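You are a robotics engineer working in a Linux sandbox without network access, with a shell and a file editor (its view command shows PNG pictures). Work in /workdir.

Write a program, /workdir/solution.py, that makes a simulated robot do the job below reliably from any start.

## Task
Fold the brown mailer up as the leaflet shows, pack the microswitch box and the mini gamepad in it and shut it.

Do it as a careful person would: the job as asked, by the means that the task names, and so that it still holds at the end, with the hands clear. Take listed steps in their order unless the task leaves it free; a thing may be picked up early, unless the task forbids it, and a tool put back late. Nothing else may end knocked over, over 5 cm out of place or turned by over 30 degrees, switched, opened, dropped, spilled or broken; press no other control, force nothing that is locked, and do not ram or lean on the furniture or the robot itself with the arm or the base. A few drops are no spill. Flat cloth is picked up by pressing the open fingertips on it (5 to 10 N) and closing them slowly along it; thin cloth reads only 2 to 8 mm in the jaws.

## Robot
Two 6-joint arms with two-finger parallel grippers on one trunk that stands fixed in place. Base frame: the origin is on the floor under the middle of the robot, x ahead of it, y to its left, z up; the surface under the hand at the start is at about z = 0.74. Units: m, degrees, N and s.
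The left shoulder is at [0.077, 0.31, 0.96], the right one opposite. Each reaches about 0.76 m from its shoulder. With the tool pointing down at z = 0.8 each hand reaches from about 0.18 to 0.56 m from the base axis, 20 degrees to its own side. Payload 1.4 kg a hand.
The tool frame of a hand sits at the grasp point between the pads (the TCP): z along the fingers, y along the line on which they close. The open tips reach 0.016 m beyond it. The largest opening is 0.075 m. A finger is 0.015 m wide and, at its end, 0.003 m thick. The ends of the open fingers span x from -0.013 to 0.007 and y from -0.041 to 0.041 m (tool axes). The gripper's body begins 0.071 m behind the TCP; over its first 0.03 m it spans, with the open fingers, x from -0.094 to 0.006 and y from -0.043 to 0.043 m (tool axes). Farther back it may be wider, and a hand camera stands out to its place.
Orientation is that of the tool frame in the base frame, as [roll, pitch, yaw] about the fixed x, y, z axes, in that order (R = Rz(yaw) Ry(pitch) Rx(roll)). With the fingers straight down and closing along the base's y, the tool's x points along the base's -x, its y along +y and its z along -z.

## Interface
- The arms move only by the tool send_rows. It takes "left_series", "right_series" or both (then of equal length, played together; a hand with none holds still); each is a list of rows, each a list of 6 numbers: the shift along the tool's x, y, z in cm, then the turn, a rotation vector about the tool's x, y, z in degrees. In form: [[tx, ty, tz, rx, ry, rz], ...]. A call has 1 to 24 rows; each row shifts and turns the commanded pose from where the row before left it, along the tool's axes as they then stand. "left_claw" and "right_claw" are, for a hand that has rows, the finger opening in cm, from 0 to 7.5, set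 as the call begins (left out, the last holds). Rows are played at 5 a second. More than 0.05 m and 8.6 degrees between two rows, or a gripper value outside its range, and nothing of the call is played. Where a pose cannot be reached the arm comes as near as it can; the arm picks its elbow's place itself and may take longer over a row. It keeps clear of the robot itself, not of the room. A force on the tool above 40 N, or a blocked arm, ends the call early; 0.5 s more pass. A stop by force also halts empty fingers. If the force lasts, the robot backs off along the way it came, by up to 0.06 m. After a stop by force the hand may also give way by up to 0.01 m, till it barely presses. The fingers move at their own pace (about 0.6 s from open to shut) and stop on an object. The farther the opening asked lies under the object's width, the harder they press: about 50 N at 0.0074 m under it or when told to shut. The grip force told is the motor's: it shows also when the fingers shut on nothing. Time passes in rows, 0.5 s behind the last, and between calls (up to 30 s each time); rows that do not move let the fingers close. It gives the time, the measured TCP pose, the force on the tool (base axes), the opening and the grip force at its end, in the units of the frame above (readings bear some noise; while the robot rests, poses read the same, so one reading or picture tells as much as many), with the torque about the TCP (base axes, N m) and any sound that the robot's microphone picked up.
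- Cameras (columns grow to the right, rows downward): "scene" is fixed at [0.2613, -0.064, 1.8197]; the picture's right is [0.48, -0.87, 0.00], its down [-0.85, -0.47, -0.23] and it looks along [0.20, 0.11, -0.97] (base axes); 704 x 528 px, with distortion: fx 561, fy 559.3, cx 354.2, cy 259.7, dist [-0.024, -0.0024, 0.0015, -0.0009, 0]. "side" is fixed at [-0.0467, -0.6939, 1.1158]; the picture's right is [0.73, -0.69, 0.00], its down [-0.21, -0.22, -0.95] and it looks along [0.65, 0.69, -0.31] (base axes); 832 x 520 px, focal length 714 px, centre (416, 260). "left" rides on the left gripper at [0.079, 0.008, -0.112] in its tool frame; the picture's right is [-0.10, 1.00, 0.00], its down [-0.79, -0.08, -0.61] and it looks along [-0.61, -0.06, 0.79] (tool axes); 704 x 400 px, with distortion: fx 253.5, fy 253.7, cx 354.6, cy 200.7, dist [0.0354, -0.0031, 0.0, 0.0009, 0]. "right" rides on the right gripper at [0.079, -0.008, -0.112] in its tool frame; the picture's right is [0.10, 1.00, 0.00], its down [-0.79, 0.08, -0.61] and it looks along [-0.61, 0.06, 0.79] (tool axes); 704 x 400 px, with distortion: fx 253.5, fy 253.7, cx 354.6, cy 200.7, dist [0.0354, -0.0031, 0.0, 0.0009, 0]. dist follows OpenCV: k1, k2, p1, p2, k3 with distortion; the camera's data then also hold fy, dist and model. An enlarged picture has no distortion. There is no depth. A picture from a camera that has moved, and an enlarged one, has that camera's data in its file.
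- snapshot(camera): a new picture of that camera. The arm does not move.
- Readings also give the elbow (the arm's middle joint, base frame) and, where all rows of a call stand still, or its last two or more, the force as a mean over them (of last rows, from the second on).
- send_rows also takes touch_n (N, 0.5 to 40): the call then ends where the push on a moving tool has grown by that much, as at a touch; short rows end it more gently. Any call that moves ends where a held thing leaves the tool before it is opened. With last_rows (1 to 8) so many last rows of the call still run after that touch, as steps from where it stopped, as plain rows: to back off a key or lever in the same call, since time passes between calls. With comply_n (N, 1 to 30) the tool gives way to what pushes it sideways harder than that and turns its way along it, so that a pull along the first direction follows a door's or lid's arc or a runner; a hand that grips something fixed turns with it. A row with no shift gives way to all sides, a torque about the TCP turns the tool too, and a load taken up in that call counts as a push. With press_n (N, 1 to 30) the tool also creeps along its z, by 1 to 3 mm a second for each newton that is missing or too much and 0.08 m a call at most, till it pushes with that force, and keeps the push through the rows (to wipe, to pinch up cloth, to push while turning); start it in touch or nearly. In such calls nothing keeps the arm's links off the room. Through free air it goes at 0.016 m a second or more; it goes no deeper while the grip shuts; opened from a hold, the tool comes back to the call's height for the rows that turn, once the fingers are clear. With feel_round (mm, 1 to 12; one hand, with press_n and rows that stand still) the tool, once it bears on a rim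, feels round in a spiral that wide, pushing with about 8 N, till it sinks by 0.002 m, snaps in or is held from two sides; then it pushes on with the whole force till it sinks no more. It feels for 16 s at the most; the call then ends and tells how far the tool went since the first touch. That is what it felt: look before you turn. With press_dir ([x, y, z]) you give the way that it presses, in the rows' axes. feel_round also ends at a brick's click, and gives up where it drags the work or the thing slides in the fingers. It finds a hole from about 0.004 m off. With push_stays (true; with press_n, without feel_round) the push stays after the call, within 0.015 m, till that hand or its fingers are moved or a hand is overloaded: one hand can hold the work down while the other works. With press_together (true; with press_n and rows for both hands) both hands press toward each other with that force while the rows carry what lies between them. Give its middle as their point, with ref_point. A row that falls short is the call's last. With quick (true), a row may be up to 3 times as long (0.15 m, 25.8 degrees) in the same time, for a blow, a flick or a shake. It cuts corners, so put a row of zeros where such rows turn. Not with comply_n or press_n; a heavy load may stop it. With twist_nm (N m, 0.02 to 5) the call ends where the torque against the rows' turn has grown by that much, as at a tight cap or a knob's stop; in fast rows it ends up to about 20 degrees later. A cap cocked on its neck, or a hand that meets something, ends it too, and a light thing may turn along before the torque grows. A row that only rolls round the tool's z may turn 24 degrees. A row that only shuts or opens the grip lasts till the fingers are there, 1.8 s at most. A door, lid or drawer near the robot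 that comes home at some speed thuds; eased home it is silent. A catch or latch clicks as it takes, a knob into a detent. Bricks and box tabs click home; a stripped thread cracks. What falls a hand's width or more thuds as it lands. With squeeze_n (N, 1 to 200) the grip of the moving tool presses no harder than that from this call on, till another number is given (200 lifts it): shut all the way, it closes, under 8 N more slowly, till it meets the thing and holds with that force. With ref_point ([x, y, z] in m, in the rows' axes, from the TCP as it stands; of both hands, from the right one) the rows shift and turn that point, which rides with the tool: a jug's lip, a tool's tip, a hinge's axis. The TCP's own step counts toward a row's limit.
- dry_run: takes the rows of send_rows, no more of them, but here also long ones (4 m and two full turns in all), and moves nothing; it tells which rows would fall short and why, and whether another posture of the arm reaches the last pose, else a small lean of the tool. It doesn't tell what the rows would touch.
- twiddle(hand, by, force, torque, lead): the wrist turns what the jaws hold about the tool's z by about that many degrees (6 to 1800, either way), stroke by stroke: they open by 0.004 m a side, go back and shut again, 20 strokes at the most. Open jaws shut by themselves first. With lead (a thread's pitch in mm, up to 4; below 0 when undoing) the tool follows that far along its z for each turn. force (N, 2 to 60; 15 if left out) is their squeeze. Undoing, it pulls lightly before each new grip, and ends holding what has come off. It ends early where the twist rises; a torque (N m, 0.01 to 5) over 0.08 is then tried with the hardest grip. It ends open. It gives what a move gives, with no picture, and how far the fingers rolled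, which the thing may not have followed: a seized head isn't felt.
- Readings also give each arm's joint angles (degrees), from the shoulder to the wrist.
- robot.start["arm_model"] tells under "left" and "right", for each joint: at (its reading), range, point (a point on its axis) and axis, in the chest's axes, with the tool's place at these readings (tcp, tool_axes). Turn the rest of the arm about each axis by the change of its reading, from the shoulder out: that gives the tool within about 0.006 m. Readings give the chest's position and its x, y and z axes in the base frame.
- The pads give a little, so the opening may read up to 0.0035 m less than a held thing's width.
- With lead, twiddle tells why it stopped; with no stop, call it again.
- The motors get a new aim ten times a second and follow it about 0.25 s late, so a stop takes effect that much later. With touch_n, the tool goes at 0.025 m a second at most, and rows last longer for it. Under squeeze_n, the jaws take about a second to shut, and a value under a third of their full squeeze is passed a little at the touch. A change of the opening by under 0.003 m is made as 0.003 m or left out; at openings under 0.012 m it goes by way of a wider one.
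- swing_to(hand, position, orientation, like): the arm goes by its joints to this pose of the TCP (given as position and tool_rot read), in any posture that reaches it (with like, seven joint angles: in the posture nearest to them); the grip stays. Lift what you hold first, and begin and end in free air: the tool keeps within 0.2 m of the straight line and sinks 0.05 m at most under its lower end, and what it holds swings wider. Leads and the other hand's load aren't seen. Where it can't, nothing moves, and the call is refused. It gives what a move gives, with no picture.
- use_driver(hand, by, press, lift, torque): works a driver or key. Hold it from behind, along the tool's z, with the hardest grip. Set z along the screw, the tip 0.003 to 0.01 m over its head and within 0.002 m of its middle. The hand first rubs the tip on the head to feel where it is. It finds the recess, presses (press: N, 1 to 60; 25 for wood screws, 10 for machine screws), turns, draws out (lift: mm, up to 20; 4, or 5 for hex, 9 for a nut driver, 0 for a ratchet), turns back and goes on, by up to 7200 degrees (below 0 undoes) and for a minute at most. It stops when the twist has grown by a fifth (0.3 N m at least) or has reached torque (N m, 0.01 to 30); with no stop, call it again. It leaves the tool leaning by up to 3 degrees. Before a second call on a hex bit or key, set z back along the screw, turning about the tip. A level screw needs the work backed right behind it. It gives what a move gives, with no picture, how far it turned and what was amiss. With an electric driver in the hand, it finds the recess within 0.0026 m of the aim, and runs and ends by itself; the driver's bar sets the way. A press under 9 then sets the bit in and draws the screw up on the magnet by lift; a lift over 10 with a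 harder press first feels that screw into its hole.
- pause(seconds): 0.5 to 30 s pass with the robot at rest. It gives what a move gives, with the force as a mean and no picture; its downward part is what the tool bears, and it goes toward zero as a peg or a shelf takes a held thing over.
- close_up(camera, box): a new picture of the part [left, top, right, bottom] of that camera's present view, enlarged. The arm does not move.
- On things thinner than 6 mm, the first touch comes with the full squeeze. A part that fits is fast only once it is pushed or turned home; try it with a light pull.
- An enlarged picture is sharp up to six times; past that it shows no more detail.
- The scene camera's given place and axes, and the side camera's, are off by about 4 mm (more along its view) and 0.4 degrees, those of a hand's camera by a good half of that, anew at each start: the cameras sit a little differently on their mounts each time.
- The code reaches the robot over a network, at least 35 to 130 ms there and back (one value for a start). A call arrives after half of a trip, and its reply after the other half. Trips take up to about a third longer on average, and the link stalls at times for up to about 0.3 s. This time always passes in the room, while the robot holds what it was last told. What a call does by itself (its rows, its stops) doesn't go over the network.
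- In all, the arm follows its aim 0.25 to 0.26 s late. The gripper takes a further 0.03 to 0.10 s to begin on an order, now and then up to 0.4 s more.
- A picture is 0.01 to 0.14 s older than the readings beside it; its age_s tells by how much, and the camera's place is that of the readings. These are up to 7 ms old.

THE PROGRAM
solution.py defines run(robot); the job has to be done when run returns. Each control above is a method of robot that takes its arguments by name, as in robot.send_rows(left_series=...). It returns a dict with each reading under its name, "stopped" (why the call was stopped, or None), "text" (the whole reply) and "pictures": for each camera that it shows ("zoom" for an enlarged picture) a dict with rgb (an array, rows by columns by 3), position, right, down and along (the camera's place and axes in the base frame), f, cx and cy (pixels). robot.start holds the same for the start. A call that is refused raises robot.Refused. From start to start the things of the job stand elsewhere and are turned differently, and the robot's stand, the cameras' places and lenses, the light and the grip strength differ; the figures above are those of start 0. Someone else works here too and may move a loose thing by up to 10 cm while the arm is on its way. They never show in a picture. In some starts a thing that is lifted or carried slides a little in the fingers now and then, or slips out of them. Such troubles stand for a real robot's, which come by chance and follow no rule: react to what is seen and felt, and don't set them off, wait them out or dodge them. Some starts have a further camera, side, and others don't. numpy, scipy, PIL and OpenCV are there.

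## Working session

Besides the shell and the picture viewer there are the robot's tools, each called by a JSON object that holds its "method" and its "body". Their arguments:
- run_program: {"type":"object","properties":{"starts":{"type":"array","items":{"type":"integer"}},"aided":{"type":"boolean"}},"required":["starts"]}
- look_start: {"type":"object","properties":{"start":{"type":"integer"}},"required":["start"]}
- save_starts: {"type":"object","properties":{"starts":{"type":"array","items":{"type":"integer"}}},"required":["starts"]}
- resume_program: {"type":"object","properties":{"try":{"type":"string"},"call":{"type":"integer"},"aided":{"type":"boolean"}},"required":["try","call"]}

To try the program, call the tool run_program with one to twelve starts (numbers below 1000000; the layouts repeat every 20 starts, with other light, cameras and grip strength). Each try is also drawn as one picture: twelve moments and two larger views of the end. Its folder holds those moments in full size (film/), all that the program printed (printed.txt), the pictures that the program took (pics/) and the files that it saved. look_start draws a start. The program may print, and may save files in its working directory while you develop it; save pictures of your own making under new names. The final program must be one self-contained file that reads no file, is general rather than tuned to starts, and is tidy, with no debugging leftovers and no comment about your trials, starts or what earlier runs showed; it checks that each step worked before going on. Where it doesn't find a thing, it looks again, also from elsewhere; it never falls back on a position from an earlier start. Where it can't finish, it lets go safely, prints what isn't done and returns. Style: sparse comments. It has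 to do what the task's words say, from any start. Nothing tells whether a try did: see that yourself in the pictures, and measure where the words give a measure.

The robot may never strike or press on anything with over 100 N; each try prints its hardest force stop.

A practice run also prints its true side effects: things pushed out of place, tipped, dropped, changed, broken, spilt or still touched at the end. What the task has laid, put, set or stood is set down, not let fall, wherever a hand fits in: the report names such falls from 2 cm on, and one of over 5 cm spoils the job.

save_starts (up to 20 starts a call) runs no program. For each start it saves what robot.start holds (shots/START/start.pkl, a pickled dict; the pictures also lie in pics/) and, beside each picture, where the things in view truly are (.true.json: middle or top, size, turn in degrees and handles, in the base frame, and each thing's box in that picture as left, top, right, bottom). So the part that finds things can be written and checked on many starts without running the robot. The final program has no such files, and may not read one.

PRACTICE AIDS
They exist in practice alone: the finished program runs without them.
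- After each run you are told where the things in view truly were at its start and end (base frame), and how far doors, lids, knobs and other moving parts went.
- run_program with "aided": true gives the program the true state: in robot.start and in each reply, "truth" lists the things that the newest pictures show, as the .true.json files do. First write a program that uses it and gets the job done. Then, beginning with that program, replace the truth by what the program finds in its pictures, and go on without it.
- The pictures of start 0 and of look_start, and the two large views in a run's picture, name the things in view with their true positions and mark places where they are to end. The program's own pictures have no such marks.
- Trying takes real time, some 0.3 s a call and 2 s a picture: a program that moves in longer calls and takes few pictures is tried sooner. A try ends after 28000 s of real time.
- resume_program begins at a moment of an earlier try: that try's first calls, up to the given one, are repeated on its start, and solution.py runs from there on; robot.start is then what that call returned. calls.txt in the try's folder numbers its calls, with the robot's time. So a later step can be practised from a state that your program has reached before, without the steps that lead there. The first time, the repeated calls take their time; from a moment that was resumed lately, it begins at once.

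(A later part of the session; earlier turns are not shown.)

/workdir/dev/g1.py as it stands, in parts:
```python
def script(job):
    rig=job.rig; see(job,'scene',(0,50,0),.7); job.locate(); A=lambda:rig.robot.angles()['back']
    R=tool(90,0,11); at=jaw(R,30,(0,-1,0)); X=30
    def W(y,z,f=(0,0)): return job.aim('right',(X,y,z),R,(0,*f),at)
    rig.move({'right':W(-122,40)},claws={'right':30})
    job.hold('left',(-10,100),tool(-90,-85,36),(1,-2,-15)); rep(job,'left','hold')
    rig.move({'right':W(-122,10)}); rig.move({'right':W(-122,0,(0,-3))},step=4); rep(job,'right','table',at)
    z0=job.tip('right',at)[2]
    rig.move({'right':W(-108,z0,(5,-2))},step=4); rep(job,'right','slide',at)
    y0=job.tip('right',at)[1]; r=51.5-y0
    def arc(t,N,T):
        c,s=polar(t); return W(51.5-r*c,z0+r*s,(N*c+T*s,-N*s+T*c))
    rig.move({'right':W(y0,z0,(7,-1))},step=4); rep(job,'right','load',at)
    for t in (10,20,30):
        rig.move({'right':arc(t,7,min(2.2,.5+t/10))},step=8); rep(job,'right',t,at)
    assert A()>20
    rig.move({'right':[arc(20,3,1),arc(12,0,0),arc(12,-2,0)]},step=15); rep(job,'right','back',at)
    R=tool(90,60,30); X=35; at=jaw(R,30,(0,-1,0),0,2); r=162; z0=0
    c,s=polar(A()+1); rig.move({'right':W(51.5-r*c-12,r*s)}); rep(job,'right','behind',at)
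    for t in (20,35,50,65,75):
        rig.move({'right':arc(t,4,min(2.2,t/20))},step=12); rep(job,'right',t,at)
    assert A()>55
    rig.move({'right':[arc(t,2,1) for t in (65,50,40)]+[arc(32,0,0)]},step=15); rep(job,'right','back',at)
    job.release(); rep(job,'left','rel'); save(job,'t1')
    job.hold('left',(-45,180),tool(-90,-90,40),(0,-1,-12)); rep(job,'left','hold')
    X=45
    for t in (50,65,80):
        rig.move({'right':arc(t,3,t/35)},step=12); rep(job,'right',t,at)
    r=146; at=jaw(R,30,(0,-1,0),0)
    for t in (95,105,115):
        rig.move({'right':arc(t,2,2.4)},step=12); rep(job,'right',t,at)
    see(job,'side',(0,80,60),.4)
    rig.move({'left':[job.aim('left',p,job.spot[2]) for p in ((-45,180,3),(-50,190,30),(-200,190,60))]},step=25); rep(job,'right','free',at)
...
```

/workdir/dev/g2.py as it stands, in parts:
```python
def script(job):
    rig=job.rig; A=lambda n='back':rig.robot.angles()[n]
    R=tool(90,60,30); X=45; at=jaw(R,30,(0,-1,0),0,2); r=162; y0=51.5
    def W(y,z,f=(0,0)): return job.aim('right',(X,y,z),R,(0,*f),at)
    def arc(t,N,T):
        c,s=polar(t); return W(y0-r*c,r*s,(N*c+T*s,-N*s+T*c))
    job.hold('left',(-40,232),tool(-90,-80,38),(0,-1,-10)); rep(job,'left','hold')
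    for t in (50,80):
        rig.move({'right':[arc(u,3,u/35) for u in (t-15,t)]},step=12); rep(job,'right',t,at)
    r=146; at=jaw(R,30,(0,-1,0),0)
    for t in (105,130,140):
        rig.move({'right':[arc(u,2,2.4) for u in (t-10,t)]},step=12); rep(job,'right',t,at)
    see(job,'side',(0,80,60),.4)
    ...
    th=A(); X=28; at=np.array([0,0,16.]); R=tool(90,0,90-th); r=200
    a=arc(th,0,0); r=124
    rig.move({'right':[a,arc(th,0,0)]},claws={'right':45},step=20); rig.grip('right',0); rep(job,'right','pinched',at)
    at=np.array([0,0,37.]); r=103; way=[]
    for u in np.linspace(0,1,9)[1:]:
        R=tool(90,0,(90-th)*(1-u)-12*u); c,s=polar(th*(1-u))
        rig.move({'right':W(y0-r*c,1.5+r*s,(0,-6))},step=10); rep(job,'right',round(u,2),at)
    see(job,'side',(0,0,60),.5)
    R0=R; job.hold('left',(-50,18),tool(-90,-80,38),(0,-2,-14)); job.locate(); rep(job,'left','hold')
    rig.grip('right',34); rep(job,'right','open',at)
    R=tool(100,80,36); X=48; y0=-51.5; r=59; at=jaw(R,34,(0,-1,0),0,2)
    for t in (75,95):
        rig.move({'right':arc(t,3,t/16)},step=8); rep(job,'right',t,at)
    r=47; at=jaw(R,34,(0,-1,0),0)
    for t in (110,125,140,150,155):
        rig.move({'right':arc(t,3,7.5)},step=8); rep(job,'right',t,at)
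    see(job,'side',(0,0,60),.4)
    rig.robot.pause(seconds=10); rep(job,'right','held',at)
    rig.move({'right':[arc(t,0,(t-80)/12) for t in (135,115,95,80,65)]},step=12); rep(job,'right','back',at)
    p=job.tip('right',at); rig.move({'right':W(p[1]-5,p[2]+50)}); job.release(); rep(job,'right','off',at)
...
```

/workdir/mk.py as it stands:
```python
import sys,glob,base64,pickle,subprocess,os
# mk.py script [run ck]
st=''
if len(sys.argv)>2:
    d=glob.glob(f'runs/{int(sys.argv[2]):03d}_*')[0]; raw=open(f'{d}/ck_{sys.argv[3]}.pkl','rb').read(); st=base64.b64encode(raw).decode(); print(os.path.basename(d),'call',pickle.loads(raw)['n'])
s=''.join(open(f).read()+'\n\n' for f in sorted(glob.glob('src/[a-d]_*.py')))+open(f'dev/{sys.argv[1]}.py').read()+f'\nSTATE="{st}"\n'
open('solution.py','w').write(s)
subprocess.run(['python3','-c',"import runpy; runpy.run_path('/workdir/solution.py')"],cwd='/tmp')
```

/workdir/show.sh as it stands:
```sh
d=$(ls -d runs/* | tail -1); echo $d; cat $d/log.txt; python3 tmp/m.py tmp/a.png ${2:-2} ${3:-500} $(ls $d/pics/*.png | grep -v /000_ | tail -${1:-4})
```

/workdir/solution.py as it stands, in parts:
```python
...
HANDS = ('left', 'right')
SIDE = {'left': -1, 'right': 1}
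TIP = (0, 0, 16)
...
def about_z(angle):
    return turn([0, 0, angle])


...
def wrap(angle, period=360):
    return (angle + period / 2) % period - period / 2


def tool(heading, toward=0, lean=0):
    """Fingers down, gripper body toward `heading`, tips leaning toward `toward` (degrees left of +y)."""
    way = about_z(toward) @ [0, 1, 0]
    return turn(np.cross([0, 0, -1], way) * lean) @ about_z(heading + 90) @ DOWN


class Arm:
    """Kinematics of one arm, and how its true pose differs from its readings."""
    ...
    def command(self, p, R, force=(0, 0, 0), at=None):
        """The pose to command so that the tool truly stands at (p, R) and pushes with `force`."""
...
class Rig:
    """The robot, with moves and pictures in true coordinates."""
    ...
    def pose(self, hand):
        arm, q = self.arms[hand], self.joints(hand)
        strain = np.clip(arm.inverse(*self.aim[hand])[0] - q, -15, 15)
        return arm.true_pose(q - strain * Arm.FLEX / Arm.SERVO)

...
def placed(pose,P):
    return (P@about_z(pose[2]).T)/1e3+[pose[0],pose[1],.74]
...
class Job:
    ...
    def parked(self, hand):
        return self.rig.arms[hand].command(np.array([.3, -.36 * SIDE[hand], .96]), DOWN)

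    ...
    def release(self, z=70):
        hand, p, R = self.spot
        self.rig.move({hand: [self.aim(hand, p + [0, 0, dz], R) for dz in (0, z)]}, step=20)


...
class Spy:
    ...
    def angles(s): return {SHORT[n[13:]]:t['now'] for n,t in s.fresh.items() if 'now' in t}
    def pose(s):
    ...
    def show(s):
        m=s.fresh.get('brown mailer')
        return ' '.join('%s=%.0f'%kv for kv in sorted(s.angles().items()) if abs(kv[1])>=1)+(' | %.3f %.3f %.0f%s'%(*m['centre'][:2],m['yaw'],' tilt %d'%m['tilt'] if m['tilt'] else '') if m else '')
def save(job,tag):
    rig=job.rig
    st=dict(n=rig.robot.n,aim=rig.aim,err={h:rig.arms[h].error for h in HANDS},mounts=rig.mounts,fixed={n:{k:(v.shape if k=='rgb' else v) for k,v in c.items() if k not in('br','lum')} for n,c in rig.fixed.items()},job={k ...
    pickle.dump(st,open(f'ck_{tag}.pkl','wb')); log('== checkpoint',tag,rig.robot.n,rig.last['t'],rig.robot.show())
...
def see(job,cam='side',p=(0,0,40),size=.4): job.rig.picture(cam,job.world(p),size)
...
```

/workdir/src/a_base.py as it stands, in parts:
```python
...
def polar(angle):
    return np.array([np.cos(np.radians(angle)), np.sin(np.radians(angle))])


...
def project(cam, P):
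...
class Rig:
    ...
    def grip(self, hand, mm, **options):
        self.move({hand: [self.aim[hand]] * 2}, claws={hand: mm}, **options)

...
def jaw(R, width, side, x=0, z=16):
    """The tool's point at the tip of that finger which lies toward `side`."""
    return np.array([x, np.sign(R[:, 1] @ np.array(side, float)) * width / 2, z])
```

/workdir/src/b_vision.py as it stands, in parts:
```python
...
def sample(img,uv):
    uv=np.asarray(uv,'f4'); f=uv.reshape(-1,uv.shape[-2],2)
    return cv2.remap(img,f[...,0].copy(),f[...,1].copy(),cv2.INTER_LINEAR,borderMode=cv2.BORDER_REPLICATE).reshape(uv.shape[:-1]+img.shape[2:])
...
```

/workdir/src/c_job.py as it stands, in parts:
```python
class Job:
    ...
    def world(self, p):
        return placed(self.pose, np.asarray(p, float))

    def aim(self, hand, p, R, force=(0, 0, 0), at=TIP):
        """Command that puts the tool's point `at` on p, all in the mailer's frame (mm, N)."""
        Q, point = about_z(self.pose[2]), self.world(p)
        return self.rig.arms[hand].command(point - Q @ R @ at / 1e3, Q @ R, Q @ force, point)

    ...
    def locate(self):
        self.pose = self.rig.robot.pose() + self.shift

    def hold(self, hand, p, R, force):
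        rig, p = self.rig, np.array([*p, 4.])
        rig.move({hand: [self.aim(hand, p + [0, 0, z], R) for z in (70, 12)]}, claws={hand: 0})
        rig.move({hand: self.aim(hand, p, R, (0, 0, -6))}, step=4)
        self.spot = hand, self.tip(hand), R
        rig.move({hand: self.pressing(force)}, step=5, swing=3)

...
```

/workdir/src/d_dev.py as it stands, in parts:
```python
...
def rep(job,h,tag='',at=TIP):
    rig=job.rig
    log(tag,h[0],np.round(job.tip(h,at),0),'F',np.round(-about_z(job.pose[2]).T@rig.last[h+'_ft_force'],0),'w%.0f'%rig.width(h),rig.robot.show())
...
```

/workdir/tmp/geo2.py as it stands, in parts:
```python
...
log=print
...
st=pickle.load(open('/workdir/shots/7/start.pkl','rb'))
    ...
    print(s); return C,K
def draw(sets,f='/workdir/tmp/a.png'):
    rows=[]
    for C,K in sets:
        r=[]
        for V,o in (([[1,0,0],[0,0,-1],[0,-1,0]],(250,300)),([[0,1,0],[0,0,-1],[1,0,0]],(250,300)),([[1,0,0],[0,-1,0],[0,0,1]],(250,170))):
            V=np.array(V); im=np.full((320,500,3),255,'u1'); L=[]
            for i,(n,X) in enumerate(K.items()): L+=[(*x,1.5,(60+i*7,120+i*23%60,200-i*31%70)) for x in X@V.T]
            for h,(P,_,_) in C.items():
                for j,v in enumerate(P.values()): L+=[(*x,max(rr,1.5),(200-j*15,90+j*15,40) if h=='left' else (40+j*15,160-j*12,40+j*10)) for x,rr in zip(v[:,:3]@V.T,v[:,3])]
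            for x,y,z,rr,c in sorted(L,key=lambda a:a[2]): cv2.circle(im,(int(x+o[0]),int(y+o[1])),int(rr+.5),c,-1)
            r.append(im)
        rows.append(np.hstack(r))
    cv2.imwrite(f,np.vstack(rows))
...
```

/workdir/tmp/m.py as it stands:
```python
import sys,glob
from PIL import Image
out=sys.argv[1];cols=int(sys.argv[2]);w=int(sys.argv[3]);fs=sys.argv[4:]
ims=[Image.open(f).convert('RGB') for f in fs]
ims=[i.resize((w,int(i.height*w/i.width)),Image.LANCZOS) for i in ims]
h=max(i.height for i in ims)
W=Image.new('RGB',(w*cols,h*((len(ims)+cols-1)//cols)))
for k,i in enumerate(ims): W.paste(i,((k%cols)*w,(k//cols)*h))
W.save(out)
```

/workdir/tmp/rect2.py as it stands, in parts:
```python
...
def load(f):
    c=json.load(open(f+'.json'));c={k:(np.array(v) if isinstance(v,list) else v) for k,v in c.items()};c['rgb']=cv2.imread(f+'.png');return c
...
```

```bash
cd /workdir && cat > tmp/dry.py <<'E'
# offline run of solution.py's script with an ideal robot: reports reach and arm-arm margins.  usage: dry.py [back=80 ...]
import sys,os,pickle,io,traceback
os.chdir('/tmp')
G={}; exec(open('/workdir/tmp/geo2.py').read(),G)
N={'__name__':'s'}; exec(compile(open('/workdir/solution.py').read(),'solution.py','exec'),N)
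np=N['np']; Rig,Arm,Spy=N['Rig'],N['Arm'],N['Spy']; N['log']=lambda *a:None
ANG={a.split('=')[0]:float(a.split('=')[1]) for a in sys.argv[1:]}
class D(dict):
    def __missing__(s,k): return 0
class Fake:
    start=dict(G['st'],truth=[],text=''); Refused=Exception
    def __getattr__(s,k): return lambda **a:dict(Fake.start,pictures={},stopped=None)
cmd=Arm.command
Arm.command=lambda s,p,R,*a,**k:(*cmd(s,p,R,*a,**k),p,R)
TRUE={}; W={'left':0,'right':0}; seen=set()
def where():
    return '/'.join(str(f.lineno) for f in traceback.extract_stack() if f.filename=='solution.py')
def warn(key,s):
    if key not in seen: seen.add(key); print(where(),s)
def move(s,ways,step=0,swing=0,claws=None,**o):
    ways={h:w if isinstance(w,list) else [w] for h,w in ways.items()}; W.update(claws or {})
    for i in range(max(map(len,ways.values()))):
        old=dict(TRUE)
        for h,w in ways.items():
            x=w[min(i,len(w)-1)]; s.aim[h]=x[:2]
            if len(x)>3: TRUE[h]=x[3:5]
            if len(x)>2 and x[2]<6: warn((where(),h),f'{h} point {i} margin {x[2]:.0f}')
        if len(TRUE)==2 and len(old)==2:
            for u in (.5,1):
                C={}
                for h in TRUE:
                    p=old[h][0]+u*(TRUE[h][0]-old[h][0]); R=old[h][1]@N['turn'](u*N['turn_of'](old[h][1].T@TRUE[h][1]))
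                    C[h]=G['cloud'](h,(p-[0,0,.74])*1e3,R,W[h],np.zeros(3),(0,0,0))[0]
                    for k,v in C[h].items():
                        if k!='finger' and (v[:,2]-v[:,3]).min()<10: warn((where(),h,k),f'{h} {k} over table {(v[:,2]-v[:,3]).min():.0f}')
                        d=np.hypot(np.maximum(v[:,0]-150,0),np.maximum(v[:,2]-175,0))-v[:,3]
                        if d.min()<5: warn((where(),h,k,'c'),f'{h} {k} chest {d.min():.0f}')
                best=min(((np.linalg.norm(a[:,None,:3]-b[None,:,:3],axis=2)-a[:,None,3]-b[None,:,3]).min(),k,l) for k,a in C['left'].items() for l,b in C['right'].items() for a,b in [(a[::5] if len(a)>200 else a,b[::5] if len(b)>200 else b)])
                if best[0]<22: warn((where(),'a'),'point %d arms %.0f %s-%s'%(i,*best))
    return True
Rig.move=move; Rig.pose=lambda s,h:TRUE.get(h,s.aim[h]); Rig.picture=lambda *a,**k:None; Rig.width=lambda s,h:W[h]
Spy.angles=lambda s:D(ANG); Spy.show=lambda s:''; N['Job'].locate=lambda s,*a,**k:None; N['save']=lambda *a:None; N['time_']=0
job=N['begin'](Fake())
if 'x' in ANG: job.pose=np.array([ANG['x'],ANG.get('y',0),ANG.get('yaw',-90)])
N['script'](job); print('dry ok')
E
python3 - <<'E'
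s=open('/workdir/src/c_job.py').read()
s+='''
    def drag(self, goal):
        """Slide the flat blank to `goal` under two pressing fingertips."""
        rig, start = self.rig, self.pose.copy()
        ahead = np.clip(1e3 * (.33 - min(start[0], goal[0])), -20, 85)
        across = about_z(wrap(goal[2] - start[2]) / 2)
        spots = {h: across @ [s * 85, 0, 4] + [0, ahead, 0] for h, s in SIDE.items()}
        R = {h: about_z(-90) @ tool(s * 40, s * 75, 22) for h, s in SIDE.items()}
        arm = lambda h, p, force: rig.arms[h].command(p - R[h] @ TIP / 1e3, R[h], force, p)
        tip = lambda h: rig.pose(h)[0] + rig.pose(h)[1] @ TIP / 1e3
        rig.move({h: [arm(h, self.world(spots[h] + [0, 0, z]), (0, 0, 0)) for z in (70, 12)] for h in HANDS},
                 claws={h: 0 for h in HANDS})
        rig.move({h: arm(h, self.world(spots[h]), (0, 0, -4)) for h in HANDS}, step=4)
        spots = {h: self.tip(h) for h in HANDS}
        extra = {h: np.zeros(3) for h in HANDS}
        for u in (.5, 1, 1, 1):
            ways = {}
            for h in HANDS:
                to = placed(start + u * (goal - start), spots[h])
                gap = (to - tip(h)) * [1, 1, 0]
                pull = 3 * gap / max(np.linalg.norm(gap), .008)
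                ways[h] = arm(h, to, pull + [0, 0, -4])
            rig.move(ways, step=8)
            log('drag',[np.round(1e3*(placed(start + u * (goal - start), spots[h])-tip(h))) for h in HANDS],rig.robot.show())
        here = {h: tip(h) for h in HANDS}
        rig.move({h: arm(h, here[h], (0, 0, 0)) for h in HANDS}, step=6)
        rig.move({h: arm(h, here[h] + [0, 0, .06], (0, 0, 0)) for h in HANDS})
        self.pose = goal
'''
open('/workdir/src/c_job.py','w').write(s)
g1=open('/workdir/dev/g1.py').read(); g2=open('/workdir/dev/g2.py').read()
a=g1[:g1.index("    job.hold('left',(-45,180)")].replace('def script(job):','def t1(job):').replace("see(job,'scene',(0,50,0),.7); job.locate();","")
a=a.replace("for t in (20,35,50,65,75):\n        rig.move({'right':arc(t,4,min(2.2,t/20))},step=12)","for t in (35,75):\n        rig.move({'right':[arc(u,4,min(2.2,u/20)) for u in (t-25,t-12,t)]},step=12)")
open('/workdir/dev/g3.py','w').write(a+g2.replace('def script(job):','def t2(job):')+'''
def script(job):
    see(job,'scene',(0,50,0),.7); job.drag(np.array([.35,0,-90.])); see(job,'scene',(0,50,0),.7); job.locate(); save(job,'placed')
    t1(job); job.locate(); t2(job)
''')
E
python3 mk.py g3 25 survey; python3 tmp/dry.py back=75
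```

```text
025_start7 call 18
566/550/400 point 0 arms -32 body-j5
566/550/401 point 0 arms -32 j5-j5
566/550/403 point 0 arms -35 j5-j5
566/551/207 point 0 arms -35 j5-j5
566/554 point 0 arms 2 body-finger
dry ok
```

```bash
cd /workdir && python3 - <<'E'
s=open('dev/g3.py').read()
a=s.index("    R0=R; job.hold("); b=s.index("    for t in (75,95):")
s=s[:a]+"""    rig.grip('right',60); p=job.tip('right',at); rig.move({'right':[W(p[1]-10,p[2]+3),W(p[1]-15,p[2]+60)]},step=15); rep(job,'right','open',at)
    job.locate(); R=tool(100,80,36); X=48; y0=-51.5; r=59; at=jaw(R,34,(0,-1,0),0,2); c,s=polar(A('front'))
    rig.move({'right':W(y0-r*c-12,r*s+35)},claws={'right':34}); save(job,'t3')
    job.hold('left',(-50,18),tool(-90,-80,38),(0,-2,-14)); rep(job,'left','hold')
    rig.move({'right':W(y0-r*c-12,r*s)})
"""+s[b:]
open('dev/g3.py','w').write(s)
E
python3 mk.py g3 25 survey; python3 tmp/dry.py back=75 front=50
```

```text
025_start7 call 18
dry ok
```

{"method": "resume_program", "body": {"try": "025_start7", "call": 18, "aided": true}}

```text
start 7: the program ran to its end; ended at 52 s after 21 calls; force stops 0; side effects: mailer back is still touched; picture: runs/035_start7/film.png
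truly, at the start (base frame, m): brown mailer middle [0.412, -0.028, 0.741], turned -83.0 degrees; microswitch box middle [0.514, -0.332, 0.748], turned -22.0 degrees; brown mailer inside top [0.416, -0.027, 0.743], turned -83.0 degrees; mini gamepad middle [0.439, 0.347, 0.748], turned -146.0 degrees; brown mailer right front ear middle [0.347, -0.145, 0.741], turned to -0.0 degrees (shut 90.0, open 0.0); brown mailer front wall middle [0.332, -0.038, 0.741], turned to 0.0 degrees (shut 90.0, open 0.0); brown mailer right outer wall middle [0.428, -0.145, 0.741], turned to -0.0 degrees (shut 90.0, open 0.0); brown mailer right wall top middle [0.432, -0.177, 0.741], turned to -0.0 degrees (shut 90.0, open 0.0); brown mailer right inner wall middle [0.436, -0.209, 0.741], turned to -0.0 degrees (shut 90.0, open 0.0); brown mailer left front ear middle [0.32, 0.069, 0.741], turned to -0.0 degrees (shut 90.0, open 0.0); brown mailer right back ear middle [0.505, -0.124, 0.741], turned to 0.0 degrees (shut 90.0, open 0.0); brown mailer back wall middle [0.493, -0.017, 0.741], turned to -0.0 degrees (shut 90.0, open 0.0); brown mailer left outer wall middle [0.397, 0.089, 0.741], turned to -0.0 degrees (shut 90.0, open 0.0); brown mailer left wall top middle [0.393, 0.122, 0.741], turned to -0.0 degrees (shut 90.0, open 0.0); brown mailer left back ear middle [0.477, 0.089, 0.741], turned to 0.0 degrees (shut 90.0, open 0.0); brown mailer right lid wing middle [0.584, -0.105, 0.741], turned to 0.0 degrees (shut 90.0, open 0.0)
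truly, at the end (base frame, m): brown mailer middle [0.36, -0.003, 0.742], turned -87.0 degrees; microswitch box middle [0.514, -0.332, 0.748], turned -22.0 degrees; brown mailer inside top [0.364, -0.003, 0.743], turned -87.0 degrees; mini gamepad middle [0.439, 0.347, 0.748], turned -146.0 degrees; brown mailer back wall middle [0.441, 0.001, 0.741], turned to -0.0 degrees (shut 90.0, open 0.0); brown mailer lid middle [0.521, 0.005, 0.741], turned to 0.1 degrees (shut 90.0, open 0.0); brown mailer left back ear middle [0.434, 0.108, 0.742], turned to 0.1 degrees (shut 90.0, open 0.0); brown mailer left lid wing middle [0.515, 0.104, 0.742], turned to 0.1 degrees (shut 90.0, open 0.0); brown mailer front wall middle [0.28, -0.008, 0.742], turned to -0.0 degrees (shut 90.0, open 0.0); brown mailer left outer wall middle [0.354, 0.114, 0.742], turned to 0.0 degrees (shut 90.0, open 0.0); brown mailer right back ear middle [0.446, -0.106, 0.742], turned to 0.1 degrees (shut 90.0, open 0.0); brown mailer right lid wing middle [0.526, -0.093, 0.742], turned to 0.1 degrees (shut 90.0, open 0.0); brown mailer right front ear middle [0.287, -0.115, 0.742], turned to 0.1 degrees (shut 90.0, open 0.0); brown mailer tuck flap middle [0.596, 0.01, 0.742], turned to -0.0 degrees (shut 90.0, open 0.0); brown mailer right outer wall middle [0.367, -0.121, 0.742], turned to 0.0 degrees (shut 90.0, open 0.0); brown mailer left wall top middle [0.352, 0.147, 0.742], turned to 0.1 degrees (shut 90.0, open 0.0)
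truly, parts that move: brown mailer right front ear turns from 90 (shut) to 0 (open) degrees: -0 at the start, -0 to 0.1 on the way, 0.1 at the end; brown mailer front wall turns from 90 (shut) to 0 (open) degrees: 0 at the start, 0 to 0.1 on the way, -0 at the end; brown mailer right outer wall turns from 90 (shut) to 0 (open) degrees: -0 at the start, -0 to -0 on the way, 0 at the end; brown mailer right wall top turns from 90 (shut) to 0 (open) degrees: -0 at the start, -0 to -0 on the way, 0 at the end; brown mailer right inner wall turns from 90 (shut) to 0 (open) degrees: -0 at the start, -0 to -0 on the way, 0 at the end; brown mailer left front ear turns from 90 (shut) to 0 (open) degrees: -0 at the start, -0 to -0 on the way, 0 at the end; brown mailer right back ear turns from 90 (shut) to 0 (open) degrees: 0 at the start, 0 to 0.1 on the way, 0.1 at the end; brown mailer back wall turns from 90 (shut) to 0 (open) degrees: -0 at the start, -0 to -0 on the way, -0 at the end
```

```bash
cd /workdir && sh show.sh 6 3 450
```

```text
runs/035_start7
drag [array([ 1.,  0., -1.]), array([-0., -3., -2.])]  | 0.385 -0.015 -85
drag [array([ 1.,  0., -1.]), array([ 2., -3., -1.])]  | 0.360 -0.003 -87
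drag [array([ 2., -1., -0.]), array([ 2.,  0., -1.])]  | 0.360 -0.003 -87
drag [array([ 3., -1., -0.]), array([ 3., -1., -1.])]  | 0.360 -0.003 -87
== checkpoint placed 28 28.8  | 0.360 -0.003 -87
hold l [-10.  96.  10.] F [  0.  -2. -15.] w0  | 0.360 -0.003 -87
table r [  30. -125.   -2.] F [-1.  0. -2.] w30  | 0.360 -0.003 -87
slide r [  33. -124.   -3.] F [-5. 11. -3.] w30  | 0.360 -0.003 -87
load r [  33. -125.   -2.] F [ 3.  4. -0.] w30  | 0.360 -0.003 -87
10 r [ 18. -85.  37.] F [2. 1. 2.] w30  | 0.360 -0.003 -87
20 r [ 18. -76.  66.] F [0. 1. 2.] w30  | 0.360 -0.003 -87
30 r [ 20. -63.  93.] F [-3.  2.  3.] w30  | 0.360 -0.003 -87
Traceback (most recent call last):
  File "solution.py", line 492, in run
    try: script(job)
         ~~~~~~^^^^^
  File "solution.py", line 568, in script
    t1(job); job.locate(); t2(job)
    ~~^^^^^
  File "solution.py", line 512, in t1
    assert A()>20
           ^^^^^^
AssertionError

== checkpoint end 39 51.6  | 0.360 -0.003 -87
```

```bash
cd /workdir && python3 - <<'E'
s=open('dev/g3.py').read()
a=s.index("    R=tool(90,0,11)"); b=s.index("    for t in (35,75):")
s=s[:a]+"""    R=tool(90,60,30); X=35; at=jaw(R,30,(0,-1,0),0,4); r=162; z0=0
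    def W(y,z,f=(0,0)): return job.aim('right',(X,y,z),R,(0,*f),at)
    def arc(t,N,T):
        c,s=polar(t); return W(51.5-r*c,z0+r*s,(N*c+T*s,-N*s+T*c))
    rig.move({'right':W(-125,50)},claws={'right':30})
    job.hold('left',(-10,100),tool(-90,-85,36),(1,-2,-15)); rep(job,'left','hold')
    rig.move({'right':W(-122,0)},step=12); rig.move({'right':arc(0,4,0)},step=6); rep(job,'right','behind',at)
"""+s[b:]
s=s.replace("job.drag(np.array([.35,0,-90.])); see(job,'scene',(0,50,0),.7); job.locate();","job.drag(np.array([.32,0,-90.])); see(job,'scene',(0,50,0),.7); job.locate();")
open('dev/g3.py','w').write(s)
E
python3 mk.py g3 25 survey; python3 tmp/dry.py back=75 front=50
```

```text
025_start7 call 18
558/503 right body chest 0
558/503 right motor chest -4
558/504/400 right body chest 0
558/504/400 right motor chest -4
558/504/401 right body chest 0
558/504/401 right motor chest -4
558/504/403 right body chest 0
558/504/403 right motor chest -4
558/505 right body chest 0
558/505 right motor chest -9
558/505 right j5 chest 1
558/507 right motor chest 2
dry ok
```

```bash
cd /workdir && sed -i 's/    R=tool(90,60,30); X=35; at=jaw(R,30,(0,-1,0),0,4)/    R=tool(90,77,28); X=35; at=jaw(R,30,(0,-1,0),0,4)/; s/np.array(\[.32,0,-90.\])/np.array([.325,0,-90.])/' dev/g3.py && python3 mk.py g3 25 survey; python3 tmp/dry.py back=75 front=50
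```

```text
025_start7 call 18
dry ok
```

{"method": "resume_program", "body": {"try": "025_start7", "call": 18, "aided": true}}

```text
start 7: the program ran to its end; ended at 50 s after 18 calls; force stops 0; side effects: mailer back is still touched; picture: runs/036_start7/film.png
truly, at the start (base frame, m): brown mailer middle [0.412, -0.028, 0.741], turned -83.0 degrees; microswitch box middle [0.514, -0.332, 0.748], turned -22.0 degrees; brown mailer inside top [0.416, -0.027, 0.743], turned -83.0 degrees; mini gamepad middle [0.439, 0.347, 0.748], turned -146.0 degrees; brown mailer right front ear middle [0.347, -0.145, 0.741], turned to -0.0 degrees (shut 90.0, open 0.0); brown mailer front wall middle [0.332, -0.038, 0.741], turned to 0.0 degrees (shut 90.0, open 0.0); brown mailer right outer wall middle [0.428, -0.145, 0.741], turned to -0.0 degrees (shut 90.0, open 0.0); brown mailer right wall top middle [0.432, -0.177, 0.741], turned to -0.0 degrees (shut 90.0, open 0.0); brown mailer right inner wall middle [0.436, -0.209, 0.741], turned to -0.0 degrees (shut 90.0, open 0.0); brown mailer left front ear middle [0.32, 0.069, 0.741], turned to -0.0 degrees (shut 90.0, open 0.0); brown mailer right back ear middle [0.505, -0.124, 0.741], turned to 0.0 degrees (shut 90.0, open 0.0); brown mailer back wall middle [0.493, -0.017, 0.741], turned to -0.0 degrees (shut 90.0, open 0.0); brown mailer left outer wall middle [0.397, 0.089, 0.741], turned to -0.0 degrees (shut 90.0, open 0.0); brown mailer left wall top middle [0.393, 0.122, 0.741], turned to -0.0 degrees (shut 90.0, open 0.0); brown mailer left back ear middle [0.477, 0.089, 0.741], turned to 0.0 degrees (shut 90.0, open 0.0); brown mailer right lid wing middle [0.584, -0.105,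 0.741], turned to 0.0 degrees (shut 90.0, open 0.0)
truly, at the end (base frame, m): brown mailer middle [0.335, -0.002, 0.742], turned -87.0 degrees; microswitch box middle [0.514, -0.332, 0.748], turned -22.0 degrees; brown mailer inside top [0.339, -0.002, 0.743], turned -87.0 degrees; mini gamepad middle [0.439, 0.347, 0.748], turned -146.0 degrees; brown mailer back wall middle [0.416, 0.002, 0.741], turned to -0.0 degrees (shut 90.0, open 0.0); brown mailer lid middle [0.495, 0.005, 0.741], turned to 0.1 degrees (shut 90.0, open 0.0); brown mailer left back ear middle [0.409, 0.109, 0.742], turned to 0.1 degrees (shut 90.0, open 0.0); brown mailer left lid wing middle [0.49, 0.104, 0.742], turned to 0.1 degrees (shut 90.0, open 0.0); brown mailer right back ear middle [0.419, -0.106, 0.742], turned to 0.1 degrees (shut 90.0, open 0.0); brown mailer left outer wall middle [0.329, 0.116, 0.742], turned to 0.0 degrees (shut 90.0, open 0.0); brown mailer right lid wing middle [0.5, -0.093, 0.742], turned to 0.1 degrees (shut 90.0, open 0.0); brown mailer tuck flap middle [0.57, 0.009, 0.742], turned to -0.0 degrees (shut 90.0, open 0.0); brown mailer left wall top middle [0.327, 0.148, 0.742], turned to 0.1 degrees (shut 90.0, open 0.0); brown mailer right outer wall middle [0.34, -0.12, 0.742], turned to 0.0 degrees (shut 90.0, open 0.0); brown mailer front wall middle [0.254, -0.006, 0.742], turned to -0.0 degrees (shut 90.0, open 0.0); brown mailer left inner wall middle [0.326, 0.18, 0.742], turned to 0.0 degrees (shut 90.0, open 0.0)
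truly, parts that move: brown mailer right front ear turns from 90 (shut) to 0 (open) degrees: -0 at the start, -0 to 0.3 on the way, 0.3 at the end; brown mailer front wall turns from 90 (shut) to 0 (open) degrees: 0 at the start, -0.2 to 0.1 on the way, -0 at the end; brown mailer right outer wall turns from 90 (shut) to 0 (open) degrees: -0 at the start, -0 to -0 on the way, 0 at the end; brown mailer right wall top turns from 90 (shut) to 0 (open) degrees: -0 at the start, -0 to -0 on the way, 0 at the end; brown mailer right inner wall turns from 90 (shut) to 0 (open) degrees: -0 at the start, -0 to -0 on the way, 0 at the end; brown mailer left front ear turns from 90 (shut) to 0 (open) degrees: -0 at the start, -0 to 0.1 on the way, 0.1 at the end; brown mailer right back ear turns from 90 (shut) to 0 (open) degrees: 0 at the start, 0 to 0.1 on the way, 0.1 at the end; brown mailer back wall turns from 90 (shut) to 0 (open) degrees: -0 at the start, -0 to -0 on the way, -0 at the end
```

```bash
cd /workdir && sh show.sh 6 3 450
```

```text
runs/036_start7
drag [array([ 4., -0., -1.]), array([ 2., -3., -1.])]  | 0.372 -0.014 -85
drag [array([ 4., -1., -1.]), array([ 1., -3., -1.])]  | 0.334 -0.002 -87
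drag [array([ 5., -4.,  0.]), array([ 1., -0., -1.])]  | 0.334 -0.002 -87
drag [array([ 6., -4.,  0.]), array([ 1.,  0., -1.])]  | 0.334 -0.002 -87
== checkpoint placed 28 29.9  | 0.334 -0.002 -87
hold l [-10.  96.   9.] F [  2.   2. -16.] w0  | 0.334 -0.002 -87
behind r [  37. -125.   13.] F [ -8.  13. -22.] w29  | 0.334 -0.002 -87
35 r [ 31. -57.  99.] F [1. 1. 2.] w30  | 0.335 -0.002 -87
75 r [ 39.  24. 155.] F [-2.  7.  2.] w30  | 0.335 -0.002 -87
Traceback (most recent call last):
  File "solution.py", line 492, in run
    try: script(job)
         ~~~~~~^^^^^
  File "solution.py", line 558, in script
    t1(job); job.locate(); t2(job)
    ~~^^^^^
  File "solution.py", line 508, in t1
    assert A()>55
           ^^^^^^
AssertionError

== checkpoint end 36 50.4  | 0.335 -0.002 -87
```

```bash
cd /workdir && cat > tmp/t.py <<'E'
exec(open('/workdir/tmp/geo2.py').read())
import json,glob
def cam_of(f):
    c={k:np.array(v) if isinstance(v,list) else v for k,v in json.load(open(f.replace('.png','.json'))).items()}; c['rgb']=cv2.imread(f)[...,::-1]; return c
fs=sorted(glob.glob('/workdir/runs/025_start7/pics/*.png')); print([f.split('/')[-1] for f in fs])
st7=st['pictures']; print(st7.keys())
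c={k:np.array(v) if isinstance(v,list) else v for k,v in st7['scene'].items()}
xs=np.arange(.32,.15,-.0005); ys=np.arange(.3,0,-.0005); G=np.stack([*np.meshgrid(xs,ys,indexing='ij'),np.full((len(xs),len(ys)),.74)],-1)
top=sample(c['rgb'],project(c,G))[...,::-1].copy()
for x in (.2,.22,.24,.26): cv2.line(top,(0,int((.32-x)/.0005)),(60,int((.32-x)/.0005)),(0,0,255))
a=[cv2.imread(f) for f in fs if 'right' in f][0]; b=st7['side']['rgb'][...,::-1]
cv2.imwrite('/workdir/tmp/a.png',np.vstack([np.hstack([cv2.resize(top,(704,400)),a]),np.pad(b,((0,0),(0,1408-832),(0,0)))]))
E
python3 tmp/t.py
```

```text
['000_left.png', '000_right.png', '000_scene.png', '000_side.png', '002_zoom.png', '003_zoom.png', '005_left.png', '006_right.png', '009_left.png', '010_right.png', '012_left.png', '013_right.png', '015_left.png', '017_right.png', '019_left.png', '020_right.png', '021_zoom.png']
dict_keys(['scene', 'right', 'left', 'side'])
```

View /workdir/tmp/a.png

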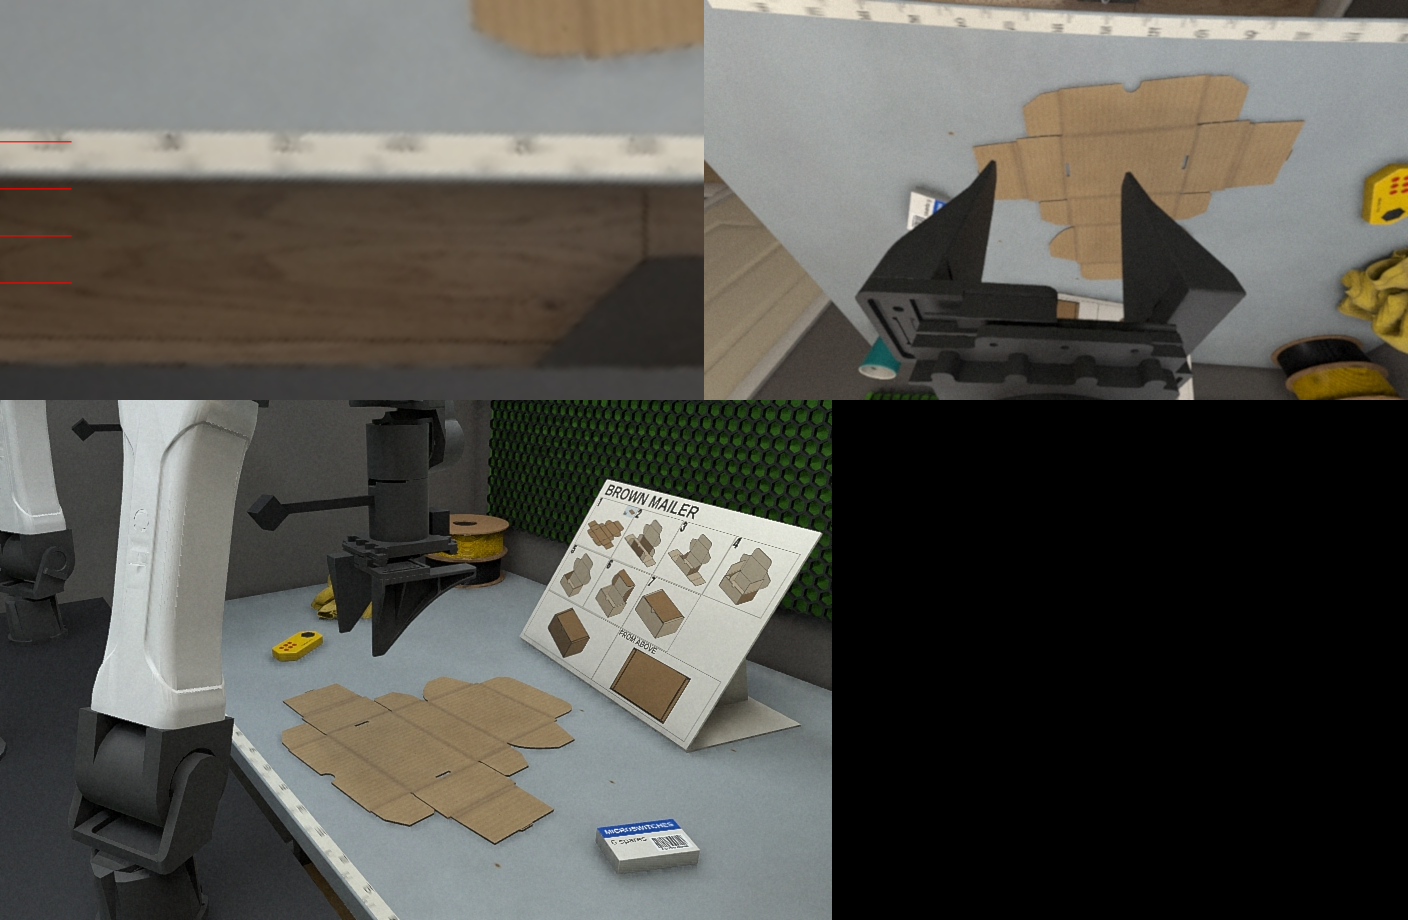

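```bash
cd /workdir
cat > dev/g3.py <<'E'
class Pusher:
    def __init__(s,job,hand,X,R,at,y0,r,z0=0): s.__dict__.update(locals())
    def W(s,y,z,f=(0,0)): return s.job.aim(s.hand,(s.X,y,z),s.R,(0,*f),s.at)
    def arc(s,t,N=0,T=0,back=0,up=0):
        c,n=polar(t); return s.W(s.y0-s.r*c-back,s.z0+s.r*n+up,(N*c+T*n,-N*n+T*c))
    def go(s,way,tag='',step=12,**k): s.job.rig.move({s.hand:way},step=step,**k); rep(s.job,s.hand,tag,s.at)
def t1(job):
    rig=job.rig; A=lambda n='back':rig.robot.angles()[n]
    R=tool(90,0,11); P=Pusher(job,'right',32,R,jaw(R,30,(0,-1,0)),51.5,162)
    rig.move({'right':P.W(-122,40)},claws={'right':30})
    job.hold('left',(-10,100),tool(-90,-85,36),(1,-2,-15)); rep(job,'left','hold')
    rig.move({'right':P.W(-120,10)}); P.go(P.W(-120,0,(0,-3)),'table',4)
    P.z0=job.tip('right',P.at)[2]; P.go(P.W(-108,P.z0,(5,-2)),'slide',4)
    P.r=51.5-job.tip('right',P.at)[1]
    P.go([P.arc(0,7,-1),P.arc(10,7,1.5),P.arc(20,7,2.2)],20,8); way=[]
    for t,R in ((30,tool(90,35,14)),(40,tool(90,55,20))): P.R=R; way.append(P.arc(t,7,2.2))
    P.go(way,40,8); assert A()>20
    P.go([P.arc(30,5,1),P.arc(20,2,0),P.arc(20,-3,0)],'back',15)
    P.R=tool(90,55,30); P.X=38; P.at=jaw(P.R,9,(0,1,0),0,3); P.r=162; P.z0=0
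    rig.move({'right':P.arc(22,back=20)},claws={'right':0}); th=A(); P.go(P.arc(max(th,6),back=10),'behind')
    P.go([P.arc(u,4,min(2.2,(u-th)/10)) for u in np.linspace(th,75,7)],75); assert A()>55
    P.go([P.arc(t,2,1) for t in (65,50,40)]+[P.arc(35,back=45)],'back',15)
    h,p,R=job.spot; d=1e3*(.35-job.pose[0])
    rig.move({h:job.aim(h,p,R,(0,0,-4))},step=10); rig.move({h:job.aim(h,p+[0,d,0],R,(0,-3,-4))},step=8); job.spot=h,job.tip(h),R
    job.release(); job.locate(); rep(job,'left','rel'); save(job,'t1')
def t2(job):
    rig=job.rig; A=lambda n='back':rig.robot.angles()[n]
    R=tool(90,60,30); P=Pusher(job,'right',45,R,jaw(R,9,(0,1,0),0,3),51.5,162)
    job.hold('left',(-40,232),tool(-90,-80,38),(0,-1,-10)); rep(job,'left','hold')
    P.go([P.arc(A(),back=10)]+[P.arc(u,3,u/35) for u in (40,50,65,80)],80)
    P.r=146; P.at=jaw(R,4,(0,1,0))
    for t in (105,130,140): P.go([P.arc(u,2,2.4) for u in (t-10,t)],t)
    rig.move({'left':[job.aim('left',p,job.spot[2]) for p in ((-40,232,3),(-45,235,20),(-200,220,60))]},step=25); rep(job,'right','free',P.at)
    for t in (150,155): P.go(P.arc(t,2,2.6),t)
    see(job,'side',(0,100,40),.4)
    rig.robot.pause(seconds=10); rep(job,'right','held',P.at)
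    P.go([P.arc(t,1,1) for t in (135,120,105,90,80)]+[P.arc(65),P.arc(65,back=10,up=50)],'back',20)
    rig.move({'left':job.parked('left')})
    see(job,'scene',(0,60,60),.6); job.locate(); log(job.pose); save(job,'t2')
def t3(job):
    rig=job.rig; A=lambda n='back':rig.robot.angles()[n]
    th=A(); P=Pusher(job,'right',28,tool(90,0,90-th),np.array([0,0,16.]),51.5,200)
    a=P.arc(th); P.r=124
    rig.move({'right':[a,P.arc(th)]},claws={'right':45},step=20); rig.grip('right',0); rep(job,'right','pinched',P.at)
    P.at=np.array([0,0,37.]); P.r=103; way=[]
    for u in np.linspace(0,1,9)[1:]:
        P.R=tool(90,0,(90-th)*(1-u)-12*u); c,s=polar(th*(1-u)); way.append(P.W(51.5-103*c,1.5+103*s,(0,-6)))
        if u in(.25,.5,.75,1): P.go(way,u,10); way=[]
    see(job,'side',(0,0,60),.5)
    rig.grip('right',60); p=job.tip('right',P.at); P.go([P.W(p[1]-10,p[2]+3),P.W(p[1]-15,p[2]+60)],'open',15)
    job.locate(); save(job,'t3')
def t4(job):
    rig=job.rig; A=lambda n='front':rig.robot.angles()[n]
    R=tool(100,75,36); P=Pusher(job,'right',48,R,jaw(R,9,(0,1,0),0,3),-51.5,59)
    rig.move({'right':P.arc(A(),back=14,up=35)},claws={'right':0})
    job.hold('left',(-50,18),tool(-90,-80,38),(0,-2,-14)); rep(job,'left','hold')
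    rig.move({'right':P.arc(A(),back=12)})
    P.go([P.arc(t,3,t/16) for t in (60,75,90)],90,8)
    P.r=47; P.at=jaw(R,4,(0,1,0))
    for t in (115,135,150,158): P.go([P.arc(u,3,7.5) for u in (t-8,t)],t,8)
    see(job,'side',(0,0,60),.4)
    rig.robot.pause(seconds=10); rep(job,'right','held',P.at)
    P.go([P.arc(t,0,(t-80)/12) for t in (135,115,95,80,65)]+[P.arc(65,back=5,up=50)],'back')
    job.release(); see(job,'side',(0,0,60),.5); job.locate(); save(job,'t4')
def script(job):
    see(job,'scene',(0,50,0),.7); job.drag(np.array([.375,0,-90.])); see(job,'scene',(0,50,0),.7); job.locate(); save(job,'placed')
    t1(job); t2(job); t3(job); t4(job)
E
python3 mk.py g3 25 survey; python3 tmp/dry.py back=60 front=50 x=.35
```

```text
025_start7 call 18
563/525/400 left point 0 margin -5
dry ok
```

```bash
cd /workdir && sed -i 's/def hold(self, hand, p, R, force):/def hold(self, hand, p, R, force, high=70):/; s/for z in (70, 12)\]}, claws={hand: 0})/for z in (high, 12)]}, claws={hand: 0})/' src/c_job.py && sed -i 's/tool(-90,-80,38),(0,-1,-10))/tool(-90,-80,38),(0,-1,-10),35)/' dev/g3.py && python3 mk.py g3 25 survey; python3 tmp/dry.py back=60 front=50 x=.35
```

```text
025_start7 call 18
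dry ok
```

{"method": "resume_program", "body": {"try": "025_start7", "call": 18, "aided": true}}

```text
start 7: the program ran to its end; ended at 50 s after 19 calls; force stops 0; side effects: mailer back is still touched; picture: runs/037_start7/film.png
truly, at the start (base frame, m): brown mailer middle [0.412, -0.028, 0.741], turned -83.0 degrees; microswitch box middle [0.514, -0.332, 0.748], turned -22.0 degrees; brown mailer inside top [0.416, -0.027, 0.743], turned -83.0 degrees; mini gamepad middle [0.439, 0.347, 0.748], turned -146.0 degrees; brown mailer right front ear middle [0.347, -0.145, 0.741], turned to -0.0 degrees (shut 90.0, open 0.0); brown mailer front wall middle [0.332, -0.038, 0.741], turned to 0.0 degrees (shut 90.0, open 0.0); brown mailer right outer wall middle [0.428, -0.145, 0.741], turned to -0.0 degrees (shut 90.0, open 0.0); brown mailer right wall top middle [0.432, -0.177, 0.741], turned to -0.0 degrees (shut 90.0, open 0.0); brown mailer right inner wall middle [0.436, -0.209, 0.741], turned to -0.0 degrees (shut 90.0, open 0.0); brown mailer left front ear middle [0.32, 0.069, 0.741], turned to -0.0 degrees (shut 90.0, open 0.0); brown mailer right back ear middle [0.505, -0.124, 0.741], turned to 0.0 degrees (shut 90.0, open 0.0); brown mailer back wall middle [0.493, -0.017, 0.741], turned to -0.0 degrees (shut 90.0, open 0.0); brown mailer left outer wall middle [0.397, 0.089, 0.741], turned to -0.0 degrees (shut 90.0, open 0.0); brown mailer left wall top middle [0.393, 0.122, 0.741], turned to -0.0 degrees (shut 90.0, open 0.0); brown mailer left back ear middle [0.477, 0.089, 0.741], turned to 0.0 degrees (shut 90.0, open 0.0); brown mailer right lid wing middle [0.584, -0.105, 0.741], turned to 0.0 degrees (shut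 90.0, open 0.0)
truly, at the end (base frame, m): brown mailer middle [0.383, -0.006, 0.743], turned -86.0 degrees; microswitch box middle [0.514, -0.332, 0.748], turned -22.0 degrees; brown mailer inside top [0.387, -0.006, 0.744], turned -86.0 degrees; mini gamepad middle [0.439, 0.347, 0.748], turned -146.0 degrees; brown mailer back wall middle [0.464, 0.0, 0.741], turned to 1.2 degrees (shut 90.0, open 0.0); brown mailer lid middle [0.543, 0.005, 0.742], turned to 0.4 degrees (shut 90.0, open 0.0); brown mailer left back ear middle [0.455, 0.107, 0.742], turned to 0.1 degrees (shut 90.0, open 0.0); brown mailer left lid wing middle [0.536, 0.104, 0.742], turned to 0.2 degrees (shut 90.0, open 0.0); brown mailer right back ear middle [0.47, -0.108, 0.742], turned to 0.1 degrees (shut 90.0, open 0.0); brown mailer left outer wall middle [0.374, 0.112, 0.743], turned to 0.0 degrees (shut 90.0, open 0.0); brown mailer right lid wing middle [0.55, -0.093, 0.742], turned to 0.1 degrees (shut 90.0, open 0.0); brown mailer front wall middle [0.302, -0.012, 0.744], turned to -0.0 degrees (shut 90.0, open 0.0); brown mailer tuck flap middle [0.618, 0.011, 0.742], turned to -0.0 degrees (shut 90.0, open 0.0); brown mailer right front ear middle [0.311, -0.119, 0.744], turned to 0.0 degrees (shut 90.0, open 0.0); brown mailer left wall top middle [0.372, 0.144, 0.743], turned to 0.0 degrees (shut 90.0, open 0.0); brown mailer right outer wall middle [0.391, -0.124, 0.743], turned to 0.1 degrees (shut 90.0, open 0.0)
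truly, parts that move: brown mailer right front ear turns from 90 (shut) to 0 (open) degrees: -0 at the start, -0 to -0 on the way, 0 at the end; brown mailer front wall turns from 90 (shut) to 0 (open) degrees: 0 at the start, 0 to 6.5 on the way, -0 at the end; brown mailer right outer wall turns from 90 (shut) to 0 (open) degrees: -0 at the start, -0 to 0.1 on the way, 0.1 at the end; brown mailer right wall top turns from 90 (shut) to 0 (open) degrees: -0 at the start, -0 to -0 on the way, 0 at the end; brown mailer right inner wall turns from 90 (shut) to 0 (open) degrees: -0 at the start, -0 to -0 on the way, -0 at the end; brown mailer left front ear turns from 90 (shut) to 0 (open) degrees: -0 at the start, -0 to -0 on the way, 0 at the end; brown mailer right back ear turns from 90 (shut) to 0 (open) degrees: 0 at the start, 0 to 0.1 on the way, 0.1 at the end; brown mailer back wall turns from 90 (shut) to 0 (open) degrees: -0 at the start, -0 to 16.2 on the way, 1.2 at the end
```

```bash
cd /workdir && sh show.sh 6 3 450
```

```text
runs/037_start7
drag [array([ 2., -2., -1.]), array([ 2., -3., -1.])]  | 0.395 -0.014 -85
drag [array([ 1.,  0., -0.]), array([ 0., -2., -1.])]  | 0.381 -0.004 -87
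drag [array([ 2., -1., -1.]), array([ 2.,  0., -0.])]  | 0.381 -0.004 -87
drag [array([ 3., -1.,  0.]), array([ 2.,  0., -0.])]  | 0.381 -0.004 -87
== checkpoint placed 28 28.1  | 0.381 -0.004 -87
hold l [-10.  97.  10.] F [  1.  -2. -15.] w0  | 0.381 -0.004 -87
table r [  32. -123.    0.] F [-1.  1. -4.] w30  | 0.381 -0.004 -87
slide r [  33. -111.    0.] F [ 1.  6. -4.] w30  | 0.382 -0.005 -87
20 r [  36. -101.   54.] F [0. 6. 2.] w30 back=16 front=6 | 0.385 -0.006 -86 tilt 17
40 r [ 27. -33. 114.] F [ 4. -1.  2.] w30 back=1 | 0.383 -0.006 -86 tilt 1
Traceback (most recent call last):
  File "solution.py", line 492, in run
    try: script(job)
         ~~~~~~^^^^^
  File "solution.py", line 563, in script
    t1(job); t2(job); t3(job); t4(job)
    ~~^^^^^
  File "solution.py", line 513, in t1
    P.go(way,40,8); assert A()>20
                           ^^^^^^
AssertionError

== checkpoint end 37 50.1 back=1 | 0.383 -0.006 -86 tilt 1
```

```bash
cd /workdir && python3 - <<'E'
s=open('dev/g3.py').read()
a=s.index("    P.go([P.arc(0,7,-1)"); b=s.index("    P.go([P.arc(30,5,1)")
s=s[:a]+"    P.go([P.arc(0,7,-1),P.arc(10,7,1.5)]+[P.arc(t,7,2.2) for t in (20,28,36)],36,8); assert A()>20\n"+s[b:]
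s=s.replace("P=Pusher(job,'right',32,","P=Pusher(job,'right',36,").replace("(-10,100),tool(-90,-85,36)","(-18,100),tool(-90,-85,38)")
a=s.index("def script(job):")
s=s[:a]+"def script(job):\n    t1(job); t2(job); t3(job); t4(job)\n"
open('dev/g3.py','w').write(s)
E
python3 mk.py g3 37 placed; python3 tmp/dry.py back=60 front=50
```

```text
037_start7 call 28
dry ok
```

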